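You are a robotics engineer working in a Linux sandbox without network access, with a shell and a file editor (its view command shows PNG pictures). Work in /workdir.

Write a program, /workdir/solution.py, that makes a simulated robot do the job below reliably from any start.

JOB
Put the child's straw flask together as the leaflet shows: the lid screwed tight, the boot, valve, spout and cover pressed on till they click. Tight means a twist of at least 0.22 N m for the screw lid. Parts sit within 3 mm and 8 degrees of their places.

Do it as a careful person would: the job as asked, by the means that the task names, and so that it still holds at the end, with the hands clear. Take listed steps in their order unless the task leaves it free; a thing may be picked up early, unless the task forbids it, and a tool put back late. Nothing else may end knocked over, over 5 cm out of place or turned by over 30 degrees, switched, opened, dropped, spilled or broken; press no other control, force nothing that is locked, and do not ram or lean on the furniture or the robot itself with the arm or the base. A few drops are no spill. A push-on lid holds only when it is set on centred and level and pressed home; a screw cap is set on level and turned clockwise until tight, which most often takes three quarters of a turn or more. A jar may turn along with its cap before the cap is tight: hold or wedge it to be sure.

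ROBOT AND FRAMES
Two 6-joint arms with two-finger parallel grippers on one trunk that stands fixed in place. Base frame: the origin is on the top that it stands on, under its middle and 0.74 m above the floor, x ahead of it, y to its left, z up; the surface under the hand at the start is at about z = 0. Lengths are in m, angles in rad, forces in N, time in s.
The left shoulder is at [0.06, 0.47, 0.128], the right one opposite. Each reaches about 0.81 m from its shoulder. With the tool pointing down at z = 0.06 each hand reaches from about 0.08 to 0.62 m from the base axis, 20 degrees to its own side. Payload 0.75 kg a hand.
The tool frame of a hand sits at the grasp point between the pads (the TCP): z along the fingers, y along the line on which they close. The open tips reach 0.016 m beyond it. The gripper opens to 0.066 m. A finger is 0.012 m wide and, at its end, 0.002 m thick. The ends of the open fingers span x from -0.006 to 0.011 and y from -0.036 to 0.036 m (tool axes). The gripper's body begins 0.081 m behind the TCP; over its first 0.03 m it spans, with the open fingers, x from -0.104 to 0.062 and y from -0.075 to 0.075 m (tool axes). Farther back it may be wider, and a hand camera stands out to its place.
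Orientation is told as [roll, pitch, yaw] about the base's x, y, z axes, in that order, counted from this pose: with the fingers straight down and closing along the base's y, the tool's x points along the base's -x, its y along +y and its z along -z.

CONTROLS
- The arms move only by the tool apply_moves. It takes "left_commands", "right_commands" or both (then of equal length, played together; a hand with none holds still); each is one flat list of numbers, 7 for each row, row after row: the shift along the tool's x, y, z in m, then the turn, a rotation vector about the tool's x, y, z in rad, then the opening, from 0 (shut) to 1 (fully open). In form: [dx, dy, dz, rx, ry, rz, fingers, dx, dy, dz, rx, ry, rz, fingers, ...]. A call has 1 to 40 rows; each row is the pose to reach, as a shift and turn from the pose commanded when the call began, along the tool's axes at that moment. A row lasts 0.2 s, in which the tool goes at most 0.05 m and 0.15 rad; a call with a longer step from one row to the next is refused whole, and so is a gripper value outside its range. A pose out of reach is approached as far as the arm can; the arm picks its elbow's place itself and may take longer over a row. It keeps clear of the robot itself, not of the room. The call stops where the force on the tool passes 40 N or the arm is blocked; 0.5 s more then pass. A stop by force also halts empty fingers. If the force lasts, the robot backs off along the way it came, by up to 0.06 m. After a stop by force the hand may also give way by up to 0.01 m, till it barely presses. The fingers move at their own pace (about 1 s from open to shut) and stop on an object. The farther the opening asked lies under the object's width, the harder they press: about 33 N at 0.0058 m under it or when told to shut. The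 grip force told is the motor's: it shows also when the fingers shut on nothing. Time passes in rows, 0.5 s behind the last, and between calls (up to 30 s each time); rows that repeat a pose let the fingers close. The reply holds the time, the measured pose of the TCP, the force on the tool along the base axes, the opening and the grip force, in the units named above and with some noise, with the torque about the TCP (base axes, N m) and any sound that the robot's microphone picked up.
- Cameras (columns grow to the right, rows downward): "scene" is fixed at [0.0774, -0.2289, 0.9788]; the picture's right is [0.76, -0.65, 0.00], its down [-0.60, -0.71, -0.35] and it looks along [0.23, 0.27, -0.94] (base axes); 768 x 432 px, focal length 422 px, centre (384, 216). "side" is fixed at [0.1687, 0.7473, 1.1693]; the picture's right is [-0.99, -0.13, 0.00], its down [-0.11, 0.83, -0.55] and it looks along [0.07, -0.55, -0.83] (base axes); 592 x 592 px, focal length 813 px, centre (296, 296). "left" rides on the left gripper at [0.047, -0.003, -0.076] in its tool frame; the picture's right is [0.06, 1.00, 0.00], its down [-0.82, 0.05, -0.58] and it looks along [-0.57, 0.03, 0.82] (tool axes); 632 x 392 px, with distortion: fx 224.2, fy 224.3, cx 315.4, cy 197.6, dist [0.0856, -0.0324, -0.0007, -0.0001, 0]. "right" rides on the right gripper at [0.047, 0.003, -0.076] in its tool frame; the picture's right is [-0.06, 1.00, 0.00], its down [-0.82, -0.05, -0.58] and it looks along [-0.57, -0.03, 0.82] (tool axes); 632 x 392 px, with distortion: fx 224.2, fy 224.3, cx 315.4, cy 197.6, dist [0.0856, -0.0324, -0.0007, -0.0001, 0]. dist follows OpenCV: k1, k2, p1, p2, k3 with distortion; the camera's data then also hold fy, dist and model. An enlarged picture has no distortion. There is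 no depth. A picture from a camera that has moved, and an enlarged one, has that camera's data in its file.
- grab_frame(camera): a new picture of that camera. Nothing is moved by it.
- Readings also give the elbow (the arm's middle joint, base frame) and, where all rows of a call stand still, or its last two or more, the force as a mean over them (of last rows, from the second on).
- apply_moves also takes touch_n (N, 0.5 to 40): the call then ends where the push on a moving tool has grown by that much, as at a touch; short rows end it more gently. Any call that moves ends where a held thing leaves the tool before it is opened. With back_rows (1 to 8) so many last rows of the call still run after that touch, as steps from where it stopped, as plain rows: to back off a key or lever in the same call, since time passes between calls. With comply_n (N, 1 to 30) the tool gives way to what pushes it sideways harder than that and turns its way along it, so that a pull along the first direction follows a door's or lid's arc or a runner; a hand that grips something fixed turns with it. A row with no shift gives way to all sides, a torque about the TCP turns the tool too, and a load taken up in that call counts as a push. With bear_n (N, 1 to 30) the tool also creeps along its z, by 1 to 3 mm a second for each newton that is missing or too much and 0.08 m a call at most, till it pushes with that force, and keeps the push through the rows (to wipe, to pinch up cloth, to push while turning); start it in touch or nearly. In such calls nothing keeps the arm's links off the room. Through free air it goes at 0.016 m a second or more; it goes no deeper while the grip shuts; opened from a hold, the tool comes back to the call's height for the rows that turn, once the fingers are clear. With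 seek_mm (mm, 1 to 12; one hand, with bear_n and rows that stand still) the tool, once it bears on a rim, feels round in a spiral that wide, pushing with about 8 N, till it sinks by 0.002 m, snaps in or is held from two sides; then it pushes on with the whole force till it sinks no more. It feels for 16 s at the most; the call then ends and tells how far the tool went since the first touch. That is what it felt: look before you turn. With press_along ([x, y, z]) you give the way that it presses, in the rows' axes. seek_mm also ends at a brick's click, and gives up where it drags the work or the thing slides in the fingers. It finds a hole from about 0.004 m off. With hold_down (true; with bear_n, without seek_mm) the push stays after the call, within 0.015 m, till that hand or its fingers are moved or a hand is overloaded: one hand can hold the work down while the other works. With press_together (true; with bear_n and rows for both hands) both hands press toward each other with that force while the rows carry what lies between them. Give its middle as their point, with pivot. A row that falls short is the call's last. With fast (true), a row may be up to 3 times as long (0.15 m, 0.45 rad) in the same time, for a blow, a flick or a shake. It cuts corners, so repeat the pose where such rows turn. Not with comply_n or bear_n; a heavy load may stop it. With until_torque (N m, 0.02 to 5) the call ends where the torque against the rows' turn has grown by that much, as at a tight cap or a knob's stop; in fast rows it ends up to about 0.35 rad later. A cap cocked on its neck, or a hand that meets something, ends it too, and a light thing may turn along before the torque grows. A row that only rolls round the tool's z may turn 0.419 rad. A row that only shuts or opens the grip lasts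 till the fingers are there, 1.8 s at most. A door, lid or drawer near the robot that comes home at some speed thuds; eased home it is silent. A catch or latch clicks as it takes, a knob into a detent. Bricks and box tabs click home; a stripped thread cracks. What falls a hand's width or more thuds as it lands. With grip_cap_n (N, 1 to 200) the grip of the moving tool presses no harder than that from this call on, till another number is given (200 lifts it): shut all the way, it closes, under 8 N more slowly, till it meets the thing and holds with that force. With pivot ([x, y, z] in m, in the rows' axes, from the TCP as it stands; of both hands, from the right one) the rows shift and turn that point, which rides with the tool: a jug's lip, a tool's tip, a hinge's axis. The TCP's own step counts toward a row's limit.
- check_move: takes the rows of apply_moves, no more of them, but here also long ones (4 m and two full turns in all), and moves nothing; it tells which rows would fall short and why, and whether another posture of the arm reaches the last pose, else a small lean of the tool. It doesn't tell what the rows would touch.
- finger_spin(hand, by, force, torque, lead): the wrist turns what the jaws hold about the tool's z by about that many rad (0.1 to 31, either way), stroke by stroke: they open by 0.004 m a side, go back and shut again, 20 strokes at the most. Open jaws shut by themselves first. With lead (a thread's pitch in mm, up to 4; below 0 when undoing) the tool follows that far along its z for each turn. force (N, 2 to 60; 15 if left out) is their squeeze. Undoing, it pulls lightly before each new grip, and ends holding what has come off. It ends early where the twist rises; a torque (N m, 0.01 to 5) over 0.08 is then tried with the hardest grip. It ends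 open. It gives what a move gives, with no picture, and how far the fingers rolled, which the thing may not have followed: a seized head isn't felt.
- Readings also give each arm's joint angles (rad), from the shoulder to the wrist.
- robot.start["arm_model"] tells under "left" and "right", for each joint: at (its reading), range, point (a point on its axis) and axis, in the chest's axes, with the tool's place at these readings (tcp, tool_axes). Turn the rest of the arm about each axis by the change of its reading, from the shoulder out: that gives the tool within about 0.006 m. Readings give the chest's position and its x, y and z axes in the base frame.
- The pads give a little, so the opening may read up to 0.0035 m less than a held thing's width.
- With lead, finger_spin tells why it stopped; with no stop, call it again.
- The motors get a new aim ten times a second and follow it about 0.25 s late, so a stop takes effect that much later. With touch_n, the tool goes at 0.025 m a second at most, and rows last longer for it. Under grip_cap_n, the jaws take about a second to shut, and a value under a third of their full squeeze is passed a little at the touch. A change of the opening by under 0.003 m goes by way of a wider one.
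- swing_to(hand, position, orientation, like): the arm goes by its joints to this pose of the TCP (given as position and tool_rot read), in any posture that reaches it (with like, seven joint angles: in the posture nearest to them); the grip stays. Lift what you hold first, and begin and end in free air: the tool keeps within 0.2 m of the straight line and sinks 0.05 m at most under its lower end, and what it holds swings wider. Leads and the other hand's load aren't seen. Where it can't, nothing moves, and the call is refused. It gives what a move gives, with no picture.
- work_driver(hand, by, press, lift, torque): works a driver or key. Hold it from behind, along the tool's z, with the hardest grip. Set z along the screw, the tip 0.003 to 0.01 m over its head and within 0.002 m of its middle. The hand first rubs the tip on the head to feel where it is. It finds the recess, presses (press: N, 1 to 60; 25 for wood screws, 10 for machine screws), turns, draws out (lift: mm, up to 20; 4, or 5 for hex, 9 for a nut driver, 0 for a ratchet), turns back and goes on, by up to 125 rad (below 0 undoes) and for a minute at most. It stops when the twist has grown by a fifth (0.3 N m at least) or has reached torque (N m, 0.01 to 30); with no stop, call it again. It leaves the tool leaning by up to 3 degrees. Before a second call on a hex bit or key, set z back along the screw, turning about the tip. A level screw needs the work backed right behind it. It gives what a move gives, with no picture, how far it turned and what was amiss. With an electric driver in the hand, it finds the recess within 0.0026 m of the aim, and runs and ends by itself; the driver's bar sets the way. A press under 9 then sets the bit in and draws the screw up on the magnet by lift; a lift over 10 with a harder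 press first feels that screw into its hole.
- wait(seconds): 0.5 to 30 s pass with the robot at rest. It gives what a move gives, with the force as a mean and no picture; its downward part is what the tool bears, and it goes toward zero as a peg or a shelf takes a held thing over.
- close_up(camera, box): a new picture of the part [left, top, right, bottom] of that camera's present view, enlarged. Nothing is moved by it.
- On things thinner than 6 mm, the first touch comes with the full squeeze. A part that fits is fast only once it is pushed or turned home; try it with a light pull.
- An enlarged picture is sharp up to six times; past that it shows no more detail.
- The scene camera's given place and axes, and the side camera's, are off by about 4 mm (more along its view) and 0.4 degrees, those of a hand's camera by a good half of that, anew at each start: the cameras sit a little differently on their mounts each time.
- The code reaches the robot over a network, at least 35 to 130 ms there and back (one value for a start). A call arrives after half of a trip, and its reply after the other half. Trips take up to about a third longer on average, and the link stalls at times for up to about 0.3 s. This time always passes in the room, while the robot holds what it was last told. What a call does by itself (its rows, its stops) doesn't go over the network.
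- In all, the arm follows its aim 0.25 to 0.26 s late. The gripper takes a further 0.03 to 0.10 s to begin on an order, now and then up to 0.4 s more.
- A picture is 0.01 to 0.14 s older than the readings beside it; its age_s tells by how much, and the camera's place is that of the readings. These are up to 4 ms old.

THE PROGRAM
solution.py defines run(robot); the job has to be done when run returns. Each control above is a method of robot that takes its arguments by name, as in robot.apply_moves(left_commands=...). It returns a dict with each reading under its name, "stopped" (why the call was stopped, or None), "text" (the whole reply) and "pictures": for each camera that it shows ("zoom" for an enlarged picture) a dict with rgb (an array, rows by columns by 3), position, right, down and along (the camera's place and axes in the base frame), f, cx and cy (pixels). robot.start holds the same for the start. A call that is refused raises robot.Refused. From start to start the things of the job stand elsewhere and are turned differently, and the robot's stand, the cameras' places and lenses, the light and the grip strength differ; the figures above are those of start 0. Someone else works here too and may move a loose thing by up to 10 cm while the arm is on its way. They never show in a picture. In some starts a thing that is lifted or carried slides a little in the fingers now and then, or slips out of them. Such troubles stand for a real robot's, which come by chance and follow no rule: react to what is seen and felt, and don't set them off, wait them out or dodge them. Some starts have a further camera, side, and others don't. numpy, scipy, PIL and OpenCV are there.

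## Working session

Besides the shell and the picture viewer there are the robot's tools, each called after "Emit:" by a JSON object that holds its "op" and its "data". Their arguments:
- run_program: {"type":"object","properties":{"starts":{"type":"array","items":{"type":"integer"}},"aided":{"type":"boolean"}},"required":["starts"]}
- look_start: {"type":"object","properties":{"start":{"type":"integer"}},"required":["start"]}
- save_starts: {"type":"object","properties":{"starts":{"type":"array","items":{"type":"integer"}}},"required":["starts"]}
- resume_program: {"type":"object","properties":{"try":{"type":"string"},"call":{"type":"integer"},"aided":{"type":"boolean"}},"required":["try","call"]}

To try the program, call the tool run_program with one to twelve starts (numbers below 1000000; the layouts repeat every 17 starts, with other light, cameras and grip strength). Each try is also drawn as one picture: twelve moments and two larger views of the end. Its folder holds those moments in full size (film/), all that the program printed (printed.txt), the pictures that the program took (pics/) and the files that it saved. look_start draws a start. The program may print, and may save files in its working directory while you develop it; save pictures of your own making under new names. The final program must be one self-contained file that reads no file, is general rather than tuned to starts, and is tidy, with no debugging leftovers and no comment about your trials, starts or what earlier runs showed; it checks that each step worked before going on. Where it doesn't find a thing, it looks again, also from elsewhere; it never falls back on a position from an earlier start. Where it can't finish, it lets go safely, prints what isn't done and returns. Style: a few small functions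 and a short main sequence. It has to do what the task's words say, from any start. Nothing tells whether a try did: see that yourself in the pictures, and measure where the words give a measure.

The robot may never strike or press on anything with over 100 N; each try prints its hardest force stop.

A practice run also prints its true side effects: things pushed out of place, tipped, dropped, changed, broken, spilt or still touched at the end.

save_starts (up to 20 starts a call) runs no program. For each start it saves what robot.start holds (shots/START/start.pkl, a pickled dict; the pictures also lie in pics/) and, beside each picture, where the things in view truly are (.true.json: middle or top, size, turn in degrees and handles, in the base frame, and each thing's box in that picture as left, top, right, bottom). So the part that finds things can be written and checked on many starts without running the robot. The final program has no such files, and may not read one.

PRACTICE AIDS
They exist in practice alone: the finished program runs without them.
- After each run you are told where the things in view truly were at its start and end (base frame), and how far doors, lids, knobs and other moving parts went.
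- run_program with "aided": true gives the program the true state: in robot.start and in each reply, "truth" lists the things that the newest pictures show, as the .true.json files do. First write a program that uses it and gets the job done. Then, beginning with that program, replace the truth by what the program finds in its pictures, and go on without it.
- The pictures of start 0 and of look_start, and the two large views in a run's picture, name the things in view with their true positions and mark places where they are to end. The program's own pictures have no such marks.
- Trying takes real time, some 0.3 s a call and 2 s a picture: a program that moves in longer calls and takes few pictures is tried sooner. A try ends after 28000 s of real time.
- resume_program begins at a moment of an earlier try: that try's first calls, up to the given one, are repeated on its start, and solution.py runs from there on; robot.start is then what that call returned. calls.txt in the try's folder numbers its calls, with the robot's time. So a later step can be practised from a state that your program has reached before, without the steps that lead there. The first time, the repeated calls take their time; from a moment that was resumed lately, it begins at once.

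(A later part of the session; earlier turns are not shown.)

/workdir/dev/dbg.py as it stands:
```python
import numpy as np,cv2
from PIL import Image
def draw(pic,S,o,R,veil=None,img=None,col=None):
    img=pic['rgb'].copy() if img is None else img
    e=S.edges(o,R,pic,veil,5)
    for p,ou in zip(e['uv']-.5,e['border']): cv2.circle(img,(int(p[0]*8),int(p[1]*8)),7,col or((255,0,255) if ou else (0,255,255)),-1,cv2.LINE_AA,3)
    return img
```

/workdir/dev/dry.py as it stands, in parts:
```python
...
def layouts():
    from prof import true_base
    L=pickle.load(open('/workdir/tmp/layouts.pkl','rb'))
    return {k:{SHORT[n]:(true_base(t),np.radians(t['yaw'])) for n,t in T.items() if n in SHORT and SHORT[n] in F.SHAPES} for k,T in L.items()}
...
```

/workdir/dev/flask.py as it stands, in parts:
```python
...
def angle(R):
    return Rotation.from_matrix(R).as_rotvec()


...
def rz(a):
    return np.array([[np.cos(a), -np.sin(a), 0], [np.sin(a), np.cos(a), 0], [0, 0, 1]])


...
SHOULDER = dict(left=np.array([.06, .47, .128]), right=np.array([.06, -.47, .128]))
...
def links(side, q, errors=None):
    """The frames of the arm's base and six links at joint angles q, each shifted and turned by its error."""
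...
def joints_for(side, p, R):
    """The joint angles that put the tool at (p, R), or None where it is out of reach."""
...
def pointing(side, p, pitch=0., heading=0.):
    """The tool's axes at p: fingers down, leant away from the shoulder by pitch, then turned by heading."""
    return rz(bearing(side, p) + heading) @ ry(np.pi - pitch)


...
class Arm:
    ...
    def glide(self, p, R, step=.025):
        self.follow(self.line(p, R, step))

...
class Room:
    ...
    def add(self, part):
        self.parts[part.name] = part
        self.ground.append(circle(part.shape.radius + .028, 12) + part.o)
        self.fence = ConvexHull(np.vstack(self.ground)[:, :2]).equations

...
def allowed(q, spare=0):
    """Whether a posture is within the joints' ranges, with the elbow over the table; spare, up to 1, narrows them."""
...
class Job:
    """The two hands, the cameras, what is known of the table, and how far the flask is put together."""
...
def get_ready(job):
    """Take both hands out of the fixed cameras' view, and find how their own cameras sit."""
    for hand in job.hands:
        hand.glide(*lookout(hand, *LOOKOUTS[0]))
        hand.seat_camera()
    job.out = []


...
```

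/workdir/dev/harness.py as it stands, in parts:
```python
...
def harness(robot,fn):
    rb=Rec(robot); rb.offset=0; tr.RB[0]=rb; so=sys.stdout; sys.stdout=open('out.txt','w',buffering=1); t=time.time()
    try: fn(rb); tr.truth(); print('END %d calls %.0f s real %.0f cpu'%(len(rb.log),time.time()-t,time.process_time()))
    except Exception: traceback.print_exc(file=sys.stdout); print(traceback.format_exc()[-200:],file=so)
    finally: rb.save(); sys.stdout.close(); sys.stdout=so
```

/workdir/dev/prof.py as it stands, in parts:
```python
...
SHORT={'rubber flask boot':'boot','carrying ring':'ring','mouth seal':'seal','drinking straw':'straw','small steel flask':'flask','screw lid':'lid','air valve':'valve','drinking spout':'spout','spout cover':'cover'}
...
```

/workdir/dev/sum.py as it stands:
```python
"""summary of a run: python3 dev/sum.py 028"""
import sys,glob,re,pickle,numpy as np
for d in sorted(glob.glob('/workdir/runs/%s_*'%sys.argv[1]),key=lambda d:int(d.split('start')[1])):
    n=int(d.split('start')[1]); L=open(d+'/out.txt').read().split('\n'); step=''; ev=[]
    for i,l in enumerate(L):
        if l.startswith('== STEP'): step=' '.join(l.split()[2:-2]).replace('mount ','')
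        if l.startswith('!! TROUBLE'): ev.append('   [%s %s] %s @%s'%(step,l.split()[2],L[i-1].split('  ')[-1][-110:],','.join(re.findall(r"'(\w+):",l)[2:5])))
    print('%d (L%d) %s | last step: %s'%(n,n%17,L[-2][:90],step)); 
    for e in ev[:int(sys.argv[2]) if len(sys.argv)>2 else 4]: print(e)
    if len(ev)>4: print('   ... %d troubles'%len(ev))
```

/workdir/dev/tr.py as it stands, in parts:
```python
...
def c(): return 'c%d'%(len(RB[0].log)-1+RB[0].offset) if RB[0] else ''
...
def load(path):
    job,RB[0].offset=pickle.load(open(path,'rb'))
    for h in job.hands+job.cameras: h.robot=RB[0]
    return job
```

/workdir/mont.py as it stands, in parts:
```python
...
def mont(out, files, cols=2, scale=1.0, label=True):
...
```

```bash
cd /workdir && cat dev/tr.py 2>/dev/null; ls runs/029_start102; cut -c1-200 runs/029_start102/out.txt | tail -80
```

```text
"""dev tracing: compact log lines, overlays, checkpoints"""
import numpy as np,os,pickle,time,sys,traceback
from PIL import Image
from dbg import draw
from prof import SHORT,true_base
N=[0]; SAVE=[True]; KEEP=[.75]; RB=[None]; MISS=[]
def c(): return 'c%d'%(len(RB[0].log)-1+RB[0].offset) if RB[0] else ''
def mm(v,d=1): return str((np.asarray(v)*1e3).round(d).tolist()).replace(' ','')
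def overlay(pic,part,o,R,veil,found,args):
    N[0]+=1
    if SAVE[0]:
        os.makedirs('v',exist_ok=True); Image.fromarray(draw(pic,part.shape,o,R,veil)).save('v/%03d.jpg'%N[0],quality=85)
        if found<KEEP[0] and args:
            slim={k:v for k,v in pic.items() if k in('rgb','f','fy','cx','cy','dist','position','right','down','along')}
            if veil: keep=veil.pic; veil.pic=slim
            pickle.dump((slim,part.shape,part.o,part.R,*args,veil),open('v/%03d.pkl'%N[0],'wb'))
            if veil: veil.pic=keep
def truth(*names):
    rb=RB[0]
    if not rb or 'truth' not in rb.start: return
    T={SHORT.get(t['name'],t['name']):t for t in rb.grab_frame(camera='scene')['truth']}
    print('   truth',*['%s(%.0f,%.0f,%.0f%s)'%(n,*(true_base(t)[:2]*1e3),t['foot_top_z'][0]*1e3,' TILT%d'%t['tilt'] if t['tilt']>1 else '') for n,t in T.items() if n in (names or SHORT.values())])
def arm(h):
    r=h.robot.last; return 'F%s T%s open %.1f grip %.0f %s %s'%(h.force.tolist(),h.torque.tolist(),h.opening*1e3,r[h.side+'_finger_force'],h.heard,(h.stopped or '')[:70])
def trace(kind,*a):
    if kind=='miss': MISS.append(a[0]); return
    if MISS: print('  settle x%d last %s'%(len(MISS),mm(MISS[-1]))); MISS.clear()
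    if kind in('look','hold'):
        hand,part,pic,veil,found,o,R,spread,ds,lean=a; overlay(pic,part,o,R,veil,found,(spread,ds,lean))
        ch=np.r_[o-part.o,np.cross(part.R[:,2],R[:,2])[:2]]
        print(' %s#%d %s %s %s %.2f %s s%.0f'%(kind,N[0],c(),hand.side[0],part.name,found,mm(ch),spread*1e3),end='' if kind=='look' and found>=.6 else '\n')
    elif kind=='spot':
        cam,part,pic,veil,found,o,R,score=a; overlay(pic,part,o,R,veil,found,None)
        print(' spot#%d %s %s %s %.2f/%.2f at %s dz %.0f up %.1f'%(N[0],c(),getattr(cam,'side',None) or cam.name,part.name,found,score,mm(part.o[:2],0),(o[2]-part.o[2])*1e3,part.R[2,2]))
    elif kind=='chi': print(' chi %.1f'%a[0])
    elif kind=='travel': print(' travel',c(),a[0].side[0],'need %.0f'%(a[1]*1e3)) if a[1]<.004 else 0
    elif kind=='found': pass
    elif kind=='shut': h=a[0]; R=h.pose()[1]; print(' SHUT',c(),h.side,a[1].name,mm(a[1].o,0),'pitch %.2f q6 %.1f'%(np.arccos(-R[2,2]),h.q[5]),arm(h))
    elif kind=='lower': print(' lower',c(),round(a[1],4),mm(a[2]),arm(a[0]))
    elif kind=='stroke': print(' stroke',c(),'%.2f q6 %.2f z %.1f'%(a[1],a[0].q[5],a[0].pose()[0][2]*1e3),arm(a[0]))
    elif kind=='trouble': print('!! TROUBLE',c(),[f'{f.name}:{f.lineno}' for f in traceback.extract_tb(sys.exc_info()[2])]); truth()
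    elif kind=='step':
        job,name,args=a; truth(*[n for n in list(job.heights)[-1:]+['flask'] if n in job.heights]); rb=RB[0]
        print('== STEP',name,*args,c(),'t=%.0f'%rb.last['clock'],flush=True)
        things=job.hands+job.cameras
        for h in things: h.robot=None
        for h in job.hands: h.view=None
        os.makedirs('ck',exist_ok=True); pickle.dump((job,int(c()[1:])),open('ck/%s.pkl'%'_'.join([name,*args]),'wb'))
        for h in things: h.robot=rb
    elif kind=='site':
        if a[1] or trace.site!=mm(a[0],0): trace.site=mm(a[0],0); print(' site',trace.site,a[1])
    else: print(' ',kind,*a)
trace.site=None
def load(path):
    job,RB[0].offset=pickle.load(open(path,'rb'))
    for h in job.hands+job.cameras: h.robot=RB[0]
    return job
calls.txt
ck
film
film.png
log.pkl
out.txt
pics
printed.txt
solution.py
v
the ring is not where it was
!! TROUBLE c214 ['attempt:1775', 'mount:1637', 'fetch:1482', 'pick:1395', 'close_on:1385', 'approach:1368']
   truth boot(197,-149,0) ring(75,366,0) seal(420,178,0) straw(464,-258,5) flask(197,-149,4) lid(291,205,0) valve(495,148,0) spout(236,92,0) cover(271,-278,0)
 spot#100 c221 scene stack 0.93/0.93 at [210.0,-152.0] dz -1 up 1.0
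 spot#101 c222 scene ring 0.04/0.03 at [379.0,-141.0] dz 59 up 1.0
 spot#102 c223 scene ring 0.76/0.76 at [89.0,363.0] dz -12 up 1.0
 spot#103 c224 scene ring 0.87/0.87 at [290.0,-288.0] dz 32 up 1.0
 spot#104 c225 scene seal 0.94/0.94 at [434.0,174.0] dz 9 up 1.0
 spot#105 c226 scene lid 0.87/0.87 at [305.0,201.0] dz -3 up 1.0
 spot#106 c227 scene straw 0.97/0.97 at [473.0,-263.0] dz -40 up 1.0
 spot#107 c228 scene valve 0.86/0.86 at [509.0,144.0] dz -8 up 1.0
 spot#108 c229 scene spout 0.90/0.90 at [249.0,88.0] dz -11 up 1.0
 spot#109 c230 scene cover 0.97/0.97 at [280.0,-281.0] dz -2 up 1.0
 look#110 c232 r cover 0.99 [-4.6,-0.2,-0.7,-0.7,0.5] s19 chi 1.1
 look#111 c234 r cover 0.98 [0.8,0.3,0.2,-1.2,0.1] s4 chi 4.8
  settle x3 last [0.6,-0.2,-0.6]
 SHUT c237 right cover [281.0,-281.0,-0.0] pitch 0.00 q6 -0.0 F[0.1, -1.2, 6.1] T[0.06, 0.05, -0.06] open 54.7 grip 32 snap 
 hold#112 c239 r cover 0.99 [-0.7,1.4,0.6,3.5,-1.1] s12
  settle x2 last [0.1,0.4,-0.8]
 look#113 c245 r ring 0.11 [-26.7,12.3,-14.9,12.2,21.6] s19
 look#114 c247 r ring 0.18 [-14.0,13.6,-17.3,-12.7,-21.7] s19
 spot#115 c249 right ring 0.20/0.15 at [287.0,-288.0] dz -14 up 1.0
 spot#116 c250 right ring 0.79/0.79 at [380.0,-143.0] dz 1 up 1.0
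 spot#117 c251 right ring 0.31/0.11 at [707.0,89.0] dz -15 up 1.0
 spot#118 c252 right ring 0.38/0.30 at [435.0,-122.0] dz 26 up 1.0
 spot#119 c253 right ring 0.24/0.24 at [638.0,-324.0] dz 11 up 1.0
the ring is not where it was
!! TROUBLE c253 ['attempt:1775', 'mount:1637', 'fetch:1482', 'pick:1395', 'close_on:1385', 'approach:1368']
   truth boot(197,-149,0) ring(75,366,0) seal(420,178,0) straw(464,-258,5) flask(197,-149,4) lid(291,205,0) valve(495,148,0) spout(236,92,0) cover(369,-137,0)
 look#120 c256 r cover 0.98 [1.0,-1.0,0.4,-0.2,-2.4] s17 chi 0.3
 look#121 c258 r cover 0.97 [-0.6,0.4,-0.9,1.2,-0.4] s4 chi 6.6
  settle x4 last [0.6,0.4,-0.1]
 SHUT c262 right cover [380.0,-141.0,-0.0] pitch 0.00 q6 0.0 F[1.4, 0.7, 9.4] T[-0.01, 0.24, -0.01] open 54.5 grip 32 snap 
 hold#122 c264 r cover 0.99 [0.5,-0.0,1.1,2.8,-4.7] s12
  settle x2 last [-0.5,-0.7,-0.4]
 look#123 c270 r ring 0.21 [-9.9,-28.1,0.6,-0.5,0.1] s34
 look#124 c272 r ring 0.23 [-0.1,30.8,-8.1,-0.4,0.2] s34
 spot#125 c274 right ring 0.19/-0.00 at [383.0,-142.0] dz -28 up 1.0
 spot#126 c275 right ring 0.26/0.06 at [832.0,218.0] dz -12 up 1.0
 spot#127 c276 right ring 0.28/0.09 at [758.0,60.0] dz 5 up 1.0
 spot#128 c277 right ring 0.27/0.07 at [694.0,-5.0] dz -23 up 1.0
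 spot#129 c278 right ring 0.34/0.14 at [712.0,142.0] dz -14 up 1.0
the ring is not where it was
!! TROUBLE c278 ['attempt:1775', 'mount:1637', 'fetch:1482', 'pick:1395', 'close_on:1385', 'approach:1368']
   truth boot(197,-149,0) ring(75,366,0) seal(420,178,0) straw(464,-258,5) flask(197,-149,4) lid(291,205,0) valve(495,148,0) spout(236,92,0) cover(332,-296,0)
 spot#130 c285 scene stack 0.93/0.93 at [207.0,-152.0] dz -2 up 1.0
 spot#131 c286 scene ring 0.03/0.03 at [383.0,-142.0] dz 0 up 1.0
 spot#132 c287 scene ring 0.73/0.73 at [89.0,363.0] dz -12 up 1.0
 spot#133 c288 scene ring 0.76/0.76 at [353.0,-310.0] dz 8 up 1.0
 spot#134 c289 scene ring 0.39/0.19 at [600.0,11.0] dz -24 up 1.0
 spot#135 c290 scene ring 0.69/0.69 at [307.0,208.0] dz 25 up 1.0
 spot#136 c291 scene seal 0.94/0.94 at [434.0,174.0] dz 9 up 1.0
 spot#137 c292 scene lid 0.87/0.87 at [305.0,201.0] dz -3 up 1.0
 spot#138 c293 scene straw 0.95/0.95 at [478.0,-262.0] dz -40 up 1.0
 spot#139 c294 scene valve 0.84/0.84 at [509.0,144.0] dz -14 up 1.0
 spot#140 c295 scene valve 0.67/0.44 at [656.0,153.0] dz -64 up 0.0
 spot#141 c296 scene valve 0.55/0.35 at [662.0,151.0] dz -9 up 1.0
 spot#142 c297 scene valve 0.65/0.38 at [668.0,149.0] dz -83 up 0.0
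 spot#143 c298 scene valve 0.59/0.35 at [661.0,148.0] dz -65 up 0.0
 spot#144 c299 scene spout 0.89/0.89 at [249.0,88.0] dz -11 up 1.0
 spot#145 c300 scene cover 0.98/0.98 at [341.0,-299.0] dz -1 up 1.0
 look#146 c302 r cover 0.98 [-3.9,-0.1,-0.0,1.0,0.3] s19 chi 0.4
 look#147 c304 r cover 0.98 [-0.3,0.4,-0.1,3.1,0.1] s4 chi 1.7
  settle x3 last [0.6,0.2,-1.1]
 SHUT c307 right cover [341.0,-300.0,-0.0] pitch 0.00 q6 -0.0 F[0.1, 1.3, 8.0] T[-0.01, 0.26, -0.01] open 54.7 grip 32 snap 
 hold#148 c309 r cover 1.00 [0.3,0.2,0.9,0.9,-3.3] s12
  settle x2 last [1.4,0.0,-1.3]
 look#149 c315 r ring 0.26 [7.4,-19.4,12.7,-0.3,0.1] s19
 look#150 c317 r ring 0.05 [8.7,-5.0,10.9,-0.1,0.1] s19
 spot#151 c319 right ring 0.04/0.04 at [350.0,-308.0] dz 8 up 1.0
 spot#152 c320 right ring 0.78/0.78 at [378.0,-144.0] dz 7 up 1.0
 spot#153 c321 right ring 0.33/0.12 at [394.0,-108.0] dz 29 up 1.0
the ring is not where it was
!! TROUBLE c321 ['attempt:1775', 'mount:1637', 'fetch:1482', 'pick:1395', 'close_on:1385', 'approach:1368']
   truth boot(197,-149,0) ring(75,366,0) seal(420,178,0) straw(464,-258,5) flask(197,-149,4) lid(291,205,0) valve(495,148,0) spout(236,92,0) cover(368,-137,0)
gave up: the ring is not where it was. Not done: mount ring, mount seal, mount lid, screw_lid, find_lid_peg, mount straw, mount valve, mount spout, mount cover
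   truth flask(197,-149,4)
== STEP finish c323 t=413
   truth boot(197,-149,0) ring(75,366,0) seal(420,178,0) straw(464,-258,5) flask(197,-149,4) lid(291,205,0) valve(495,148,0) spout(236,92,0) cover(368,-137,0)
END 326 calls 780 s real 84 cpu
```

```bash
cd /workdir && cut -c1-170 runs/029_start102/out.txt | head -150 | grep -v "settle\|hold#\|look#" ; python3 dev/sum.py 028 2; python3 dev/sum.py 029 2
```

```text
   truth boot(196,-146,0) ring(156,337,0) seal(420,178,0) straw(464,-258,5) flask(209,32,0) lid(291,205,0) valve(495,148,0) spout(236,92,0) cover(316,21,0)
== STEP get_ready c1 t=0
   truth boot(196,-146,0) ring(156,337,0) seal(420,178,0) straw(464,-258,5) flask(209,32,0) lid(291,205,0) valve(495,148,0) spout(236,92,0) cover(316,21,0)
== STEP survey c6 t=7
 spot#1 c8 scene stack 0.93/0.93 at [209.0,-152.0] dz -10 up 1.0
 spot#2 c9 scene flask 0.88/0.88 at [222.0,30.0] dz -3 up 1.0
 spot#3 c10 scene ring 0.87/0.87 at [168.0,331.0] dz -7 up 1.0
 spot#4 c11 scene seal 0.92/0.92 at [434.0,175.0] dz 8 up 1.0
 spot#5 c12 scene lid 0.87/0.87 at [306.0,199.0] dz -2 up 1.0
 spot#6 c13 scene straw 0.97/0.97 at [476.0,-261.0] dz -40 up 1.0
 spot#7 c14 scene valve 0.50/0.30 at [662.0,151.0] dz -47 up 1.0
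 spot#8 c15 scene valve 0.86/0.86 at [508.0,144.0] dz -10 up 1.0
 spot#9 c16 scene spout 0.90/0.90 at [251.0,87.0] dz -12 up 1.0
 spot#10 c17 scene cover 0.96/0.96 at [330.0,16.0] dz -5 up 1.0
   truth boot(196,-146,0) ring(156,337,0) seal(420,178,0) straw(464,-258,5) flask(209,32,0) lid(291,205,0) valve(495,148,0) spout(236,92,0) cover(316,21,0)
== STEP mount flask c18 t=7
 site [210.0,-149.0,-0.0] []
 SHUT c28 right flask [219.0,30.0,0.0] pitch 0.00 q6 1.6 F[-1.9, -3.2, 3.8] T[-0.1, 0.08, 0.0] open 53.5 grip 32  
 lower c39 0.015 [0.2,1.3,0.9] F[0.9, 0.5, 1.2] T[-0.05, 0.09, -0.04] open 53.5 grip 32  
 lower c40 0.004 [0.3,1.8,-1.0] F[-0.6, -0.2, 6.3] T[-0.26, 0.12, 0.01] open 53.5 grip 32 snap 
   truth flask(197,-149,4)
== STEP mount ring c43 t=49
 travel c43 r need 2
 spot#21 c54 left ring 0.10/0.10 at [165.0,335.0] dz -4 up 1.0
 spot#22 c55 left ring 0.34/0.15 at [114.0,356.0] dz -29 up 1.0
 spot#23 c56 left ring 0.49/0.49 at [148.0,442.0] dz 10 up 1.0
the ring is not where it was
!! TROUBLE c56 ['attempt:1775', 'mount:1637', 'fetch:1483', 'move_aside:1446', 'move:1430', 'pick:1395', 'close_on:1385', 'approach:1368']
   truth boot(197,-149,0) ring(75,366,0) seal(420,178,0) straw(464,-258,5) flask(197,-149,4) lid(291,205,0) valve(495,148,0) spout(236,92,0) cover(316,21,0)
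 spot#24 c63 scene stack 0.94/0.94 at [205.0,-148.0] dz -2 up 1.0
 spot#25 c64 scene ring 0.11/0.11 at [165.0,335.0] dz 27 up 1.0
 spot#26 c65 scene ring 0.73/0.73 at [89.0,363.0] dz -12 up 1.0
 spot#27 c66 scene ring 0.88/0.88 at [333.0,20.0] dz 15 up 1.0
 spot#28 c67 scene seal 0.96/0.96 at [434.0,174.0] dz 9 up 1.0
 spot#29 c68 scene lid 0.86/0.86 at [305.0,201.0] dz -4 up 1.0
 spot#30 c69 scene straw 0.88/0.88 at [477.0,-262.0] dz -40 up 1.0
 spot#31 c70 scene valve 0.86/0.86 at [509.0,144.0] dz -13 up 1.0
 spot#32 c71 scene spout 0.90/0.90 at [249.0,88.0] dz -11 up 1.0
 spot#33 c72 scene cover 0.97/0.97 at [329.0,17.0] dz -4 up 1.0
 SHUT c83 right cover [328.0,17.0,-0.0] pitch 0.15 q6 0.1 F[-0.5, -2.1, 2.6] T[-0.07, 0.14, 0.0] open 54.0 grip 32 snap 
 spot#39 c95 right ring 0.00/0.00 at [328.0,17.0] dz 0 up 1.0
 spot#40 c96 right ring 0.34/0.14 at [671.0,22.0] dz 7 up 1.0
 spot#41 c97 right ring 0.39/0.19 at [726.0,128.0] dz -2 up 1.0
 spot#42 c98 right ring 0.32/0.14 at [707.0,-15.0] dz -24 up 1.0
 spot#43 c99 right ring 0.17/0.16 at [370.0,-143.0] dz -11 up 1.0
the ring is not where it was
!! TROUBLE c99 ['attempt:1775', 'mount:1637', 'fetch:1482', 'pick:1395', 'close_on:1385', 'approach:1368']
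   truth boot(197,-149,0) ring(75,366,0) seal(420,178,0) straw(464,-258,5) flask(197,-149,4) lid(291,205,0) valve(495,148,0) spout(236,92,0) cover(371,-136,0)
 spot#44 c107 scene stack 0.94/0.94 at [210.0,-152.0] dz -2 up 1.0
 spot#45 c108 scene ring 0.03/0.03 at [328.0,17.0] dz -1 up 1.0
 spot#46 c109 scene ring 0.71/0.71 at [89.0,363.0] dz -12 up 1.0
 spot#47 c110 scene ring 0.77/0.77 at [392.0,-142.0] dz -23 up 1.0
 spot#48 c111 scene ring 0.36/0.16 at [600.0,11.0] dz -23 up 1.0
 spot#49 c112 scene ring 0.67/0.67 at [307.0,208.0] dz 25 up 1.0
 spot#50 c113 scene seal 0.93/0.93 at [434.0,174.0] dz 9 up 1.0
 spot#51 c114 scene lid 0.87/0.87 at [305.0,201.0] dz -3 up 1.0
 spot#52 c115 scene straw 0.89/0.89 at [477.0,-263.0] dz -42 up 1.0
 spot#53 c116 scene valve 0.86/0.86 at [509.0,144.0] dz -8 up 1.0
 spot#54 c117 scene spout 0.89/0.89 at [248.0,88.0] dz -12 up 1.0
 spot#55 c118 scene cover 0.98/0.98 at [380.0,-141.0] dz -4 up 1.0
 SHUT c128 right cover [381.0,-141.0,-0.0] pitch 0.01 q6 0.0 F[0.4, -0.9, 4.2] T[0.08, 0.1, 0.03] open 54.0 grip 32 snap 
 spot#61 c139 right ring 0.19/-0.01 at [392.0,-142.0] dz -36 up 1.0
 spot#62 c140 right ring 0.27/0.07 at [818.0,210.0] dz -10 up 1.0
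 spot#63 c141 right ring 0.35/0.11 at [690.0,-9.0] dz -31 up 1.0
 spot#64 c142 right ring 0.32/0.12 at [703.0,137.0] dz -9 up 1.0
 spot#65 c143 right ring 0.32/0.32 at [551.0,-125.0] dz 9 up 1.0
the ring is not where it was
!! TROUBLE c143 ['attempt:1775', 'mount:1637', 'fetch:1482', 'pick:1395', 'close_on:1385', 'approach:1368']
   truth boot(197,-149,0) ring(75,366,0) seal(420,178,0) straw(464,-258,5) flask(197,-149,4) lid(291,205,0) valve(495,148,0) spout(236,92,0) cover(333,-297,0)
 spot#66 c150 scene stack 0.93/0.93 at [210.0,-152.0] dz -1 up 1.0
 spot#67 c151 scene ring 0.04/0.04 at [392.0,-142.0] dz -0 up 1.0
 spot#68 c152 scene ring 0.73/0.73 at [87.0,362.0] dz -13 up 1.0
 spot#69 c153 scene ring 0.82/0.82 at [353.0,-310.0] dz 31 up 1.0
 spot#70 c154 scene ring 0.39/0.19 at [600.0,11.0] dz -27 up 1.0
 spot#71 c155 scene ring 0.71/0.71 at [307.0,208.0] dz 22 up 1.0
 spot#72 c156 scene seal 0.94/0.94 at [434.0,174.0] dz 9 up 1.0
 spot#73 c157 scene lid 0.87/0.87 at [305.0,201.0] dz -2 up 1.0
 spot#74 c158 scene straw 0.97/0.97 at [477.0,-263.0] dz -40 up 1.0
 spot#75 c159 scene valve 0.84/0.84 at [509.0,144.0] dz -13 up 1.0
 spot#76 c160 scene valve 0.67/0.40 at [656.0,153.0] dz -82 up 0.0
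 spot#77 c161 scene valve 0.58/0.35 at [668.0,149.0] dz -33 up 0.0
 spot#78 c162 scene valve 0.56/0.32 at [662.0,151.0] dz -87 up 1.0
 spot#79 c163 scene valve 0.57/0.30 at [661.0,148.0] dz -79 up 0.0
 spot#80 c164 scene spout 0.89/0.89 at [249.0,88.0] dz -12 up 1.0
 spot#81 c165 scene cover 0.97/0.97 at [340.0,-301.0] dz -2 up 1.0
 SHUT c174 right cover [341.0,-301.0,-0.0] pitch 0.00 q6 -0.0 F[0.8, 0.0, 9.4] T[-0.05, 0.36, -0.05] open 54.0 grip 32 snap 
 spot#87 c186 right ring 0.06/0.04 at [349.0,-310.0] dz 12 up 1.0
 spot#88 c187 right ring 0.77/0.77 at [379.0,-144.0] dz 4 up 1.0
 spot#89 c188 right ring 0.34/0.16 at [404.0,-118.0] dz 28 up 1.0
the ring is not where it was
!! TROUBLE c188 ['attempt:1775', 'mount:1637', 'fetch:1482', 'pick:1395', 'close_on:1385', 'approach:1368']
   truth boot(197,-149,0) ring(75,366,0) seal(420,178,0) straw(464,-258,5) flask(197,-149,4) lid(291,205,0) valve(495,148,0) spout(236,92,0) cover(368,-136,0)
 SHUT c198 right cover [379.0,-141.0,-0.0] pitch 0.00 q6 0.0 F[-3.5, -3.1, -0.3] T[-0.06, 0.02, -0.01] open 54.5 grip 32 snap 
 spot#95 c210 right ring 0.23/0.03 at [379.0,-141.0] dz -47 up 1.0
 spot#96 c211 right ring 0.31/0.16 at [685.0,51.0] dz -6 up 1.0
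 spot#97 c212 right ring 0.36/0.21 at [729.0,164.0] dz -11 up 1.0
 spot#98 c213 right ring 0.36/0.36 at [478.0,342.0] dz 0 up 1.0
 spot#99 c214 right ring 0.61/0.59 at [439.0,178.0] dz -22 up 1.0
the ring is not where it was
!! TROUBLE c214 ['attempt:1775', 'mount:1637', 'fetch:1482', 'pick:1395', 'close_on:1385', 'approach:1368']
   truth boot(197,-149,0) ring(75,366,0) seal(420,178,0) straw(464,-258,5) flask(197,-149,4) lid(291,205,0) valve(495,148,0) spout(236,92,0) cover(271,-278,0)
 spot#100 c221 scene stack 0.93/0.93 at [210.0,-152.0] dz -1 up 1.0
 spot#101 c222 scene ring 0.04/0.03 at [379.0,-141.0] dz 59 up 1.0
 spot#102 c223 scene ring 0.76/0.76 at [89.0,363.0] dz -12 up 1.0
 spot#103 c224 scene ring 0.87/0.87 at [290.0,-288.0] dz 32 up 1.0
 spot#104 c225 scene seal 0.94/0.94 at [434.0,174.0] dz 9 up 1.0
 spot#105 c226 scene lid 0.87/0.87 at [305.0,201.0] dz -3 up 1.0
 spot#106 c227 scene straw 0.97/0.97 at [473.0,-263.0] dz -40 up 1.0
 spot#107 c228 scene valve 0.86/0.86 at [509.0,144.0] dz -8 up 1.0
 spot#108 c229 scene spout 0.90/0.90 at [249.0,88.0] dz -11 up 1.0
100 (L15) END 393 calls 1294 s real 118 cpu | last step: cover
   [flask c35] the fingers missed the stack @clear_site,move,pick
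   [ring c100] the left hand has no clear way @fetch,pick,close_on
101 (L16) END 438 calls 1431 s real 97 cpu | last step: cover
   [flask c45] the fingers missed the stack @clear_site,move,pick
102 (L0) flask.Trouble: too many tries | last step: valve
   [find_lid_peg c226] the left arm was stopped: out of reach @use,park,travel
   [valve c295] row 1 steps farther than a row can; nothing moved @line_up,study,travel
   ... 8 troubles
103 (L1) END 465 calls 1754 s real 163 cpu | last step: cover
   [flask c55] the flask is not where it was @line_up,study
   [flask c95] the flask is not where it was @line_up,study
   ... 5 troubles
104 (L2) END 496 calls 1645 s real 174 cpu | last step: cover
   [flask c63] settle x3 last [-4.0,-11.0,-31.9] @clear_site,move_aside,move
105 (L3) END 339 calls 1095 s real 50 cpu | last step: cover
106 (L4) END 360 calls 1214 s real 81 cpu | last step: cover
   [flask c35] the fingers missed the stack @clear_site,move,pick
107 (L5) END 370 calls 1369 s real 130 cpu | last step: cover
   [find_lid_peg c241] the left arm was stopped: out of reach @use,park,travel
108 (L6) END 343 calls 1141 s real 58 cpu | last step: cover
109 (L7) END 342 calls 1102 s real 56 cpu | last step: cover
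110 (L8) flask.Trouble: too many tries | last step: lid
   [seal c117] the fingers missed the seal @fetch,pick,close_on
   [lid c190] the lid is not home @
   ... 8 troubles
111 (L9) END 415 calls 1457 s real 130 cpu | last step: cover
   [find_lid_peg c258] the left arm was stopped: out of reach @use,park,travel
4 (L4) END 341 calls 1075 s real 70 cpu | last step: finish
   [lid c152] the lid is not where it was @fetch,pick,close_on
6 (L6) END 340 calls 1119 s real 67 cpu | last step: finish
10 (L10) END 354 calls 1100 s real 63 cpu | last step: finish
11 (L11) END 335 calls 1099 s real 55 cpu | last step: finish
12 (L12) END 321 calls 1171 s real 47 cpu | last step: finish
13 (L13) END 324 calls 1119 s real 49 cpu | last step: finish
14 (L14) END 350 calls 1219 s real 65 cpu | last step: finish
102 (L0) END 326 calls 780 s real 84 cpu | last step: finish
   [ring c56] the ring is not where it was @fetch,move_aside,move
   [ring c99] the ring is not where it was @fetch,pick,close_on
   ... 8 troubles
103 (L1) END 367 calls 1194 s real 64 cpu | last step: finish
   [seal c125] the seal is not where it was @fetch,move_aside,move
110 (L8) END 327 calls 1141 s real 56 cpu | last step: finish
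```

```bash
cd /workdir && cat dev/harness.py; python3 - <<'E'
import sys; sys.path.insert(0,'dev')
from dry import *
L=layouts()
for k in sorted(L): print(k,' '.join('%s(%.0f,%.0f)'%(n,*(o[:2]*1e3)) for n,(o,y) in L[k].items()))
import pickle
T=pickle.load(open('tmp/layouts.pkl','rb'))
print({n:{k:v for k,v in t.items() if k!='box'} for n,t in T[0].items() if n not in SHORT or SHORT[n] not in F.SHAPES})
E
```

```text
"""dev harness: logs every call, sends prints to out.txt"""
import sys,pickle,traceback,numpy as np,time
from base import Rec
import tr
np.set_printoptions(precision=2,suppress=True,linewidth=200)
def harness(robot,fn):
    rb=Rec(robot); rb.offset=0; tr.RB[0]=rb; so=sys.stdout; sys.stdout=open('out.txt','w',buffering=1); t=time.time()
    try: fn(rb); tr.truth(); print('END %d calls %.0f s real %.0f cpu'%(len(rb.log),time.time()-t,time.process_time()))
    except Exception: traceback.print_exc(file=sys.stdout); print(traceback.format_exc()[-200:],file=so)
    finally: rb.save(); sys.stdout.close(); sys.stdout=so
0 boot(197,-146) ring(156,337) seal(420,178) straw(464,-258) flask(209,32) lid(291,205) valve(495,148) spout(236,92) cover(316,21)
1 boot(207,75) ring(90,234) seal(368,238) straw(347,-321) flask(239,392) lid(272,-83) valve(430,-363) spout(339,-27) cover(197,-279)
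2 boot(209,81) ring(244,347) seal(126,164) straw(249,-361) flask(97,286) lid(239,-256) valve(194,-34) spout(228,-12) cover(81,-275)
3 boot(267,-178) ring(312,216) seal(419,188) straw(386,-318) flask(298,-7) lid(148,2) valve(212,44) spout(308,-300) cover(330,-454)
4 boot(225,-160) ring(221,297) seal(248,-69) straw(233,-423) flask(234,81) lid(35,-200) valve(316,-165) spout(303,41) cover(262,-271)
5 boot(74,-323) ring(88,198) seal(224,136) straw(284,-371) flask(176,-219) lid(207,-88) valve(312,-64) spout(235,-284) cover(183,9)
6 boot(301,42) ring(140,23) seal(137,133) straw(209,-406) flask(227,310) lid(260,-307) valve(307,-392) spout(291,-119) cover(257,-215)
7 boot(416,-168) ring(261,311) seal(373,141) straw(370,-302) flask(218,96) lid(271,-166) valve(346,-75) spout(317,7) cover(175,-226)
8 boot(165,109) ring(203,235) seal(244,54) straw(259,-452) flask(359,-132) lid(270,-179) valve(295,36) spout(325,-279) cover(138,-187)
9 boot(338,-100) ring(374,152) seal(177,174) straw(395,-401) flask(240,65) lid(246,-370) valve(417,52) spout(308,-206) cover(182,-65)
10 boot(326,-131) ring(195,224) seal(417,240) straw(284,-339) flask(371,98) lid(273,141) valve(356,-18) spout(204,109) cover(144,-85)
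11 boot(239,99) ring(264,-67) seal(201,327) straw(275,-345) flask(130,8) lid(351,-177) valve(434,-358) spout(197,3) cover(349,-19)
12 boot(277,-233) ring(325,50) seal(228,122) straw(391,-336) flask(363,-71) lid(139,-341) valve(293,-130) spout(111,-16) cover(235,-8)
13 boot(268,-88) ring(266,203) seal(364,64) straw(267,-458) flask(55,112) lid(240,34) valve(96,-100) spout(381,-206) cover(217,-244)
14 boot(269,-59) ring(566,163) seal(432,33) straw(277,-498) flask(200,270) lid(381,-146) valve(409,-306) spout(338,-329) cover(270,-220)
15 boot(96,-181) ring(456,316) seal(167,31) straw(464,-264) flask(365,120) lid(309,-177) valve(220,169) spout(563,-230) cover(356,9)
16 boot(154,-209) ring(138,173) seal(243,374) straw(110,-323) flask(148,-92) lid(171,264) valve(254,47) spout(-74,-100) cover(184,8)
{'straw holder': {'name': 'straw holder', 'centre': [0.464, -0.258, 0.018], 'size': [0.06, 0.06, 0.036], 'yaw': -61.0, 'tilt': 0, 'foot_top_z': [0.0, 0.036]}, 'straw flask leaflet': {'name': 'straw flask leaflet', 'centre': [0.626, 0.158, 0.133], 'size': [0.42, 0.193, 0.265], 'yaw': -91.0, 'tilt': 0, 'foot_top_z': [0.0, 0.265]}, 'round vase': {'name': 'round vase', 'centre': [0.66, -0.33, 0.095], 'size': [0.138, 0.136, 0.19], 'yaw': -70.0, 'tilt': 0, 'foot_top_z': [0.0, 0.19]}}
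```

```bash
cd /workdir && python3 - <<'E'
import glob,re,numpy as np
for d in sorted(glob.glob('runs/02[89]_*')):
    k=0; ev=[]
    for l in open(d+'/out.txt'):
        if l.startswith(' SHUT'): k=0
        if l.startswith(' lower') or l.startswith('== STEP'): k=-99
        m=re.match(r' hold#(\d+) (c\d+) (\w) (\w+) ([\d.]+) \[(.*?)\]',l)
        if m and k>=0:
            k+=1; v=np.array(eval(m[6]))
            if float(m[5])>.6 and (np.linalg.norm(v[:3])>(3 if k>1 else 5) or np.linalg.norm(v[3:])>(40 if k>1 else 70)): ev.append('%s %s#%d %s %s'%(m[2],m[4],k,m[5],v.round().astype(int).tolist()))
    print(d[5:],ev)
E
grep -il "left the tool\|thud" runs/*/out.txt runs/*/calls.txt 2>/dev/null | head; cat mont.py; ls runs/029_start102/film runs/029_start102/pics | head -40
```

```text
028_start100 ['c171 seal#2 0.86 [0, 1, -4, 18, -29]', 'c277 straw#1 0.98 [-3, -5, 1, -39, 21]']
028_start101 []
028_start102 ['c265 straw#1 0.99 [-3, -5, 2, -36, 27]', 'c308 valve#1 0.63 [6, -7, 5, 14, -66]']
028_start103 ['c110 flask#3 0.81 [0, -3, -1, -8, -1]', 'c374 straw#1 0.99 [-2, -5, 2, -40, 20]']
028_start104 ['c398 straw#1 0.98 [-3, -8, 0, -57, 23]']
028_start105 []
028_start106 ['c261 straw#1 0.85 [-1, -2, 4, -36, 3]', 'c266 straw#2 0.97 [1, 1, -5, 15, -8]']
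028_start107 ['c277 straw#1 0.99 [-2, -6, 1, -47, 21]']
028_start108 []
028_start109 ['c326 cover#2 0.99 [0, 0, -3, -5, 4]']
028_start110 []
028_start111 ['c291 straw#1 0.96 [-3, -5, 1, -30, 20]']
029_start10 ['c258 straw#1 0.99 [-3, -5, 1, -26, 32]']
029_start102 []
029_start103 ['c253 lid#1 0.90 [-7, 6, 0, 6, 1]', 'c256 lid#2 0.92 [-6, 5, -2, 5, 0]', 'c276 straw#1 0.99 [-1, -5, 2, -43, 8]']
029_start11 ['c230 straw#1 0.99 [-3, -5, 0, -42, 6]']
029_start110 ['c71 ring#1 0.78 [-2, 0, -6, 202, 180]']
029_start12 ['c227 straw#1 0.99 [-4, -5, 0, -33, 27]']
029_start13 ['c232 straw#1 1.00 [-2, -5, 1, -42, 16]']
029_start14 ['c68 flask#2 0.92 [0, 0, -6, -5, -1]']
029_start4 []
029_start6 ['c46 flask#1 0.88 [-3, -5, 0, -41, 29]']
runs/014_start6/out.txt
import sys
from PIL import Image, ImageDraw
def mont(out, files, cols=2, scale=1.0, label=True):
    ims=[Image.open(f).convert('RGB') if isinstance(f,str) else f for f in files]
    ims=[im.resize((int(im.width*scale),int(im.height*scale)),Image.LANCZOS) for im in ims]
    w=max(i.width for i in ims);h=max(i.height for i in ims)
    rows=(len(ims)+cols-1)//cols
    W=Image.new('RGB',(w*cols,h*rows))
    d=ImageDraw.Draw(W)
    for i,im in enumerate(ims):
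        W.paste(im,((i%cols)*w,(i//cols)*h))
        if label and isinstance(files[i],str): d.text(((i%cols)*w+3,(i//cols)*h+3),files[i].split('/')[-1],fill=(255,0,255))
    W.save(out)
if __name__=='__main__':
    mont(sys.argv[1],sys.argv[4:],int(sys.argv[2]),float(sys.argv[3]))
runs/029_start102/film:
00_0s.png
01_19s.png
02_49s.png
03_75s.png
04_109s.png
05_149s.png
06_191s.png
07_256s.png
08_323s.png
09_370s.png
10_416s.png
11_424s.png

runs/029_start102/pics:
000_left.json
000_left.png
000_right.json
000_right.png
000_scene.json
000_scene.png
000_side.json
000_side.png
001_scene.json
001_scene.png
003_left.json
003_left.png
006_right.json
006_right.png
007_scene.json
007_scene.png
008_scene.json
008_scene.png
009_zoom.json
009_zoom.png
010_zoom.json
010_zoom.png
011_zoom.json
011_zoom.png
012_zoom.json
```

```bash
cd /workdir && rm -f tmp/a.png && python3 - <<'E'
from PIL import Image
import sys; sys.path.insert(0,'.')
from mont import mont
import glob,json
d='runs/029_start102/'
a=Image.open(d+'v/026.jpg'); b=Image.open(d+'v/023.jpg'); c=Image.open(d+'v/021.jpg')
print(a.size,b.size)
f=Image.open(d+'film/11_424s.png'); print(f.size)
mont('tmp/a.png',[a.resize((768,432)),f.resize((768,int(768*f.height/f.width))),b.resize((697,432)),c.resize((697,432))],2)
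E
```

```text
(768, 432) (632, 389)
(640, 400)
```

View /workdir/tmp/a.png

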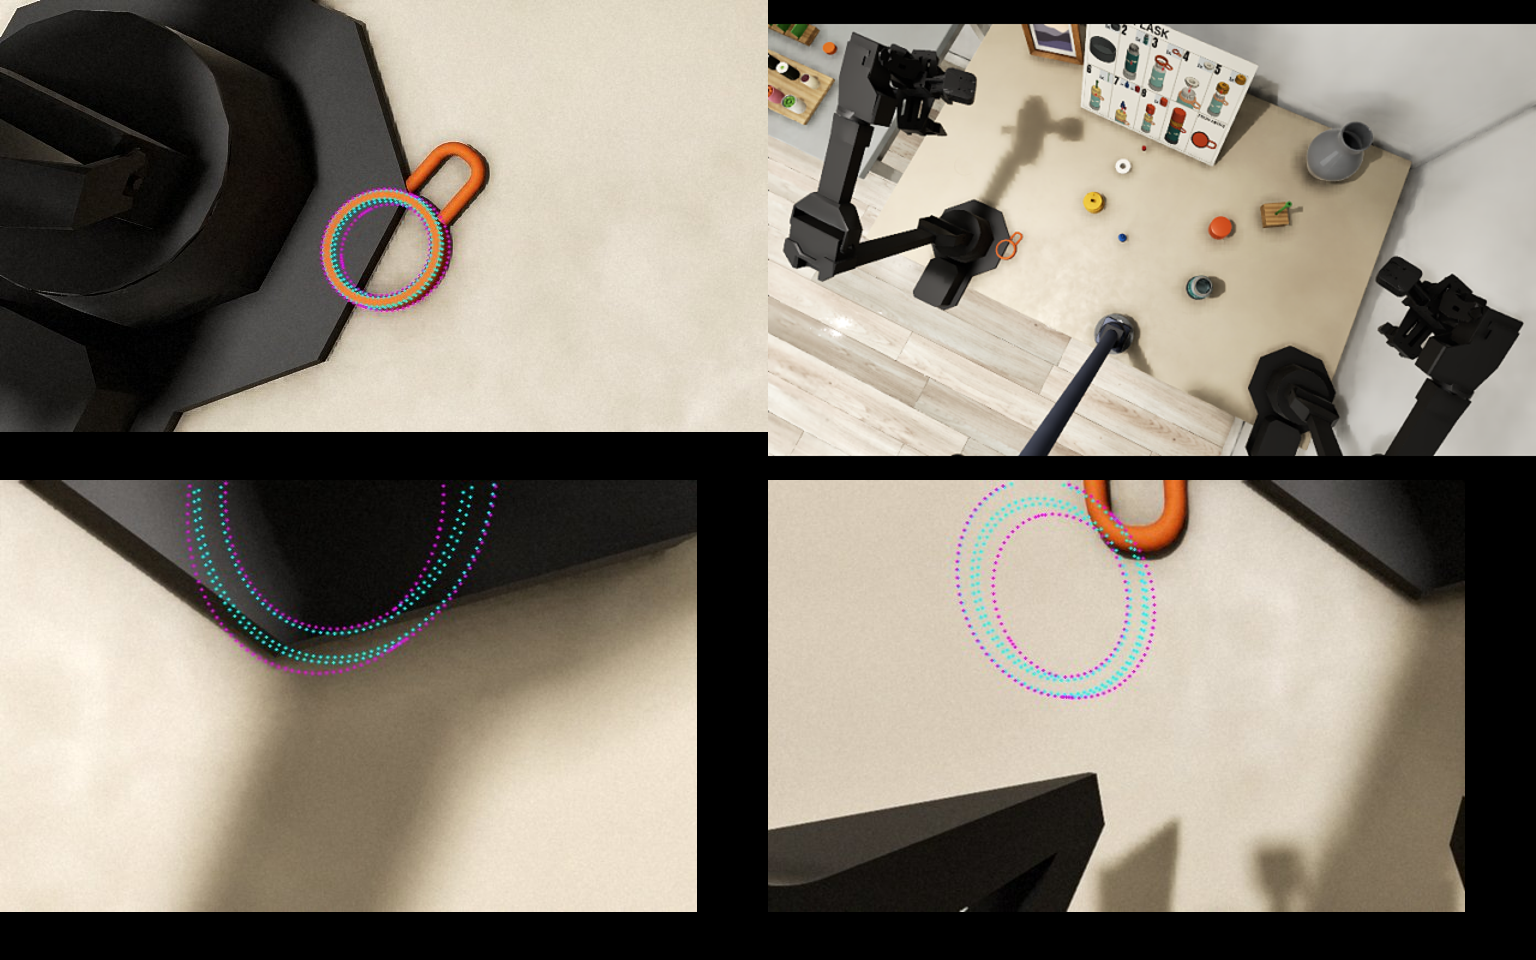

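```bash
cd /workdir && cat > solution.py <<'E'
import sys,os; sys.path.insert(0,'/workdir/dev')
from harness import harness
import flask as F, numpy as np
def go(rb):
    job=F.Job(rb); F.get_ready(job)
    h=job.left
    for az in (-1.4,-.3):
      p=F.SHOULDER['left']*[1,1,0]+[.25*np.cos(az),.25*np.sin(az),.2]
      h.glide(p,F.pointing('left',p))
      p0,R0=F.links('left',h.aim)[-1]
      seen=set()
      for head in (0,1.5,2.8):
        for pitch in (0,-.3,-.6,-.9,-1.1) if az<-1 else (0,-.6):
          out=[]
          for r in (.08,.10,.12,.14,.16,.18,.2):
            p=F.SHOULDER['left']*[1,1,0]+[r*np.cos(az),r*np.sin(az),.018]
            R=F.pointing('left',p,pitch)@F.rz(head)
            q=F.joints_for('left',p,R)
            rows=[]
            for pp in (p+[0,0,.08],p): rows+=[*((pp-p0)@R0),*F.angle(R0.T@R),1.]
            t=rb.check_move(left_commands=[float(x) for x in rows])['text']
            key=''.join(c for c in t if not c.isdigit())
            if key not in seen: seen.add(key); print('   ',r,t)
            out.append('%d:%s%s'%(r*1e3,'A' if F.allowed(q) else '-',sorted(seen,key=len).index(key) if 0 else len(key)))
          print(az,head,pitch,*out)
def run(robot): harness(robot,go)
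E
```

```text
(no output)
```

Emit:
{"op": "run_program", "data": {"starts": [0]}}

```text
start 0: the program ran to its end; ended at 24 s after 153 calls; force stops 0; side effects: none; picture: runs/030_start0/film.png
truly, at the start (base frame, m): rubber flask boot middle [0.197, -0.146, 0.011], turned -98.0 degrees; carrying ring middle [0.173, 0.333, 0.005], turned -13.0 degrees; mouth seal middle [0.42, 0.178, 0.006], turned -131.0 degrees; drinking straw middle [0.464, -0.258, 0.07], turned 113.0 degrees; small steel flask middle [0.209, 0.032, 0.058], turned -92.0 degrees; screw lid middle [0.291, 0.205, 0.019], turned 23.0 degrees; air valve middle [0.495, 0.148, 0.006], turned -126.0 degrees; drinking spout middle [0.236, 0.092, 0.017], turned -83.0 degrees; spout cover middle [0.316, 0.021, 0.023], turned -157.0 degrees; straw holder middle [0.464, -0.258, 0.018], turned -61.0 degrees; straw flask leaflet middle [0.626, 0.158, 0.133], turned -91.0 degrees; round vase middle [0.66, -0.33, 0.095], turned -70.0 degrees
truly, at the end (base frame, m): rubber flask boot middle [0.197, -0.146, 0.011], turned -98.0 degrees; carrying ring middle [0.173, 0.333, 0.005], turned -13.0 degrees; mouth seal middle [0.42, 0.178, 0.006], turned -131.0 degrees; drinking straw middle [0.464, -0.258, 0.07], turned 113.0 degrees; small steel flask middle [0.209, 0.032, 0.058], turned -92.0 degrees; screw lid middle [0.291, 0.205, 0.019], turned 23.0 degrees; air valve middle [0.495, 0.148, 0.006], turned -126.0 degrees; drinking spout middle [0.236, 0.092, 0.017], turned -83.0 degrees; spout cover middle [0.316, 0.021, 0.023], turned -157.0 degrees; photo frame middle [0.683, 0.511, 0.104], turned -78.0 degrees; straw holder middle [0.464, -0.258, 0.018], turned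 -61.0 degrees; straw flask leaflet middle [0.626, 0.158, 0.133], turned -91.0 degrees
```

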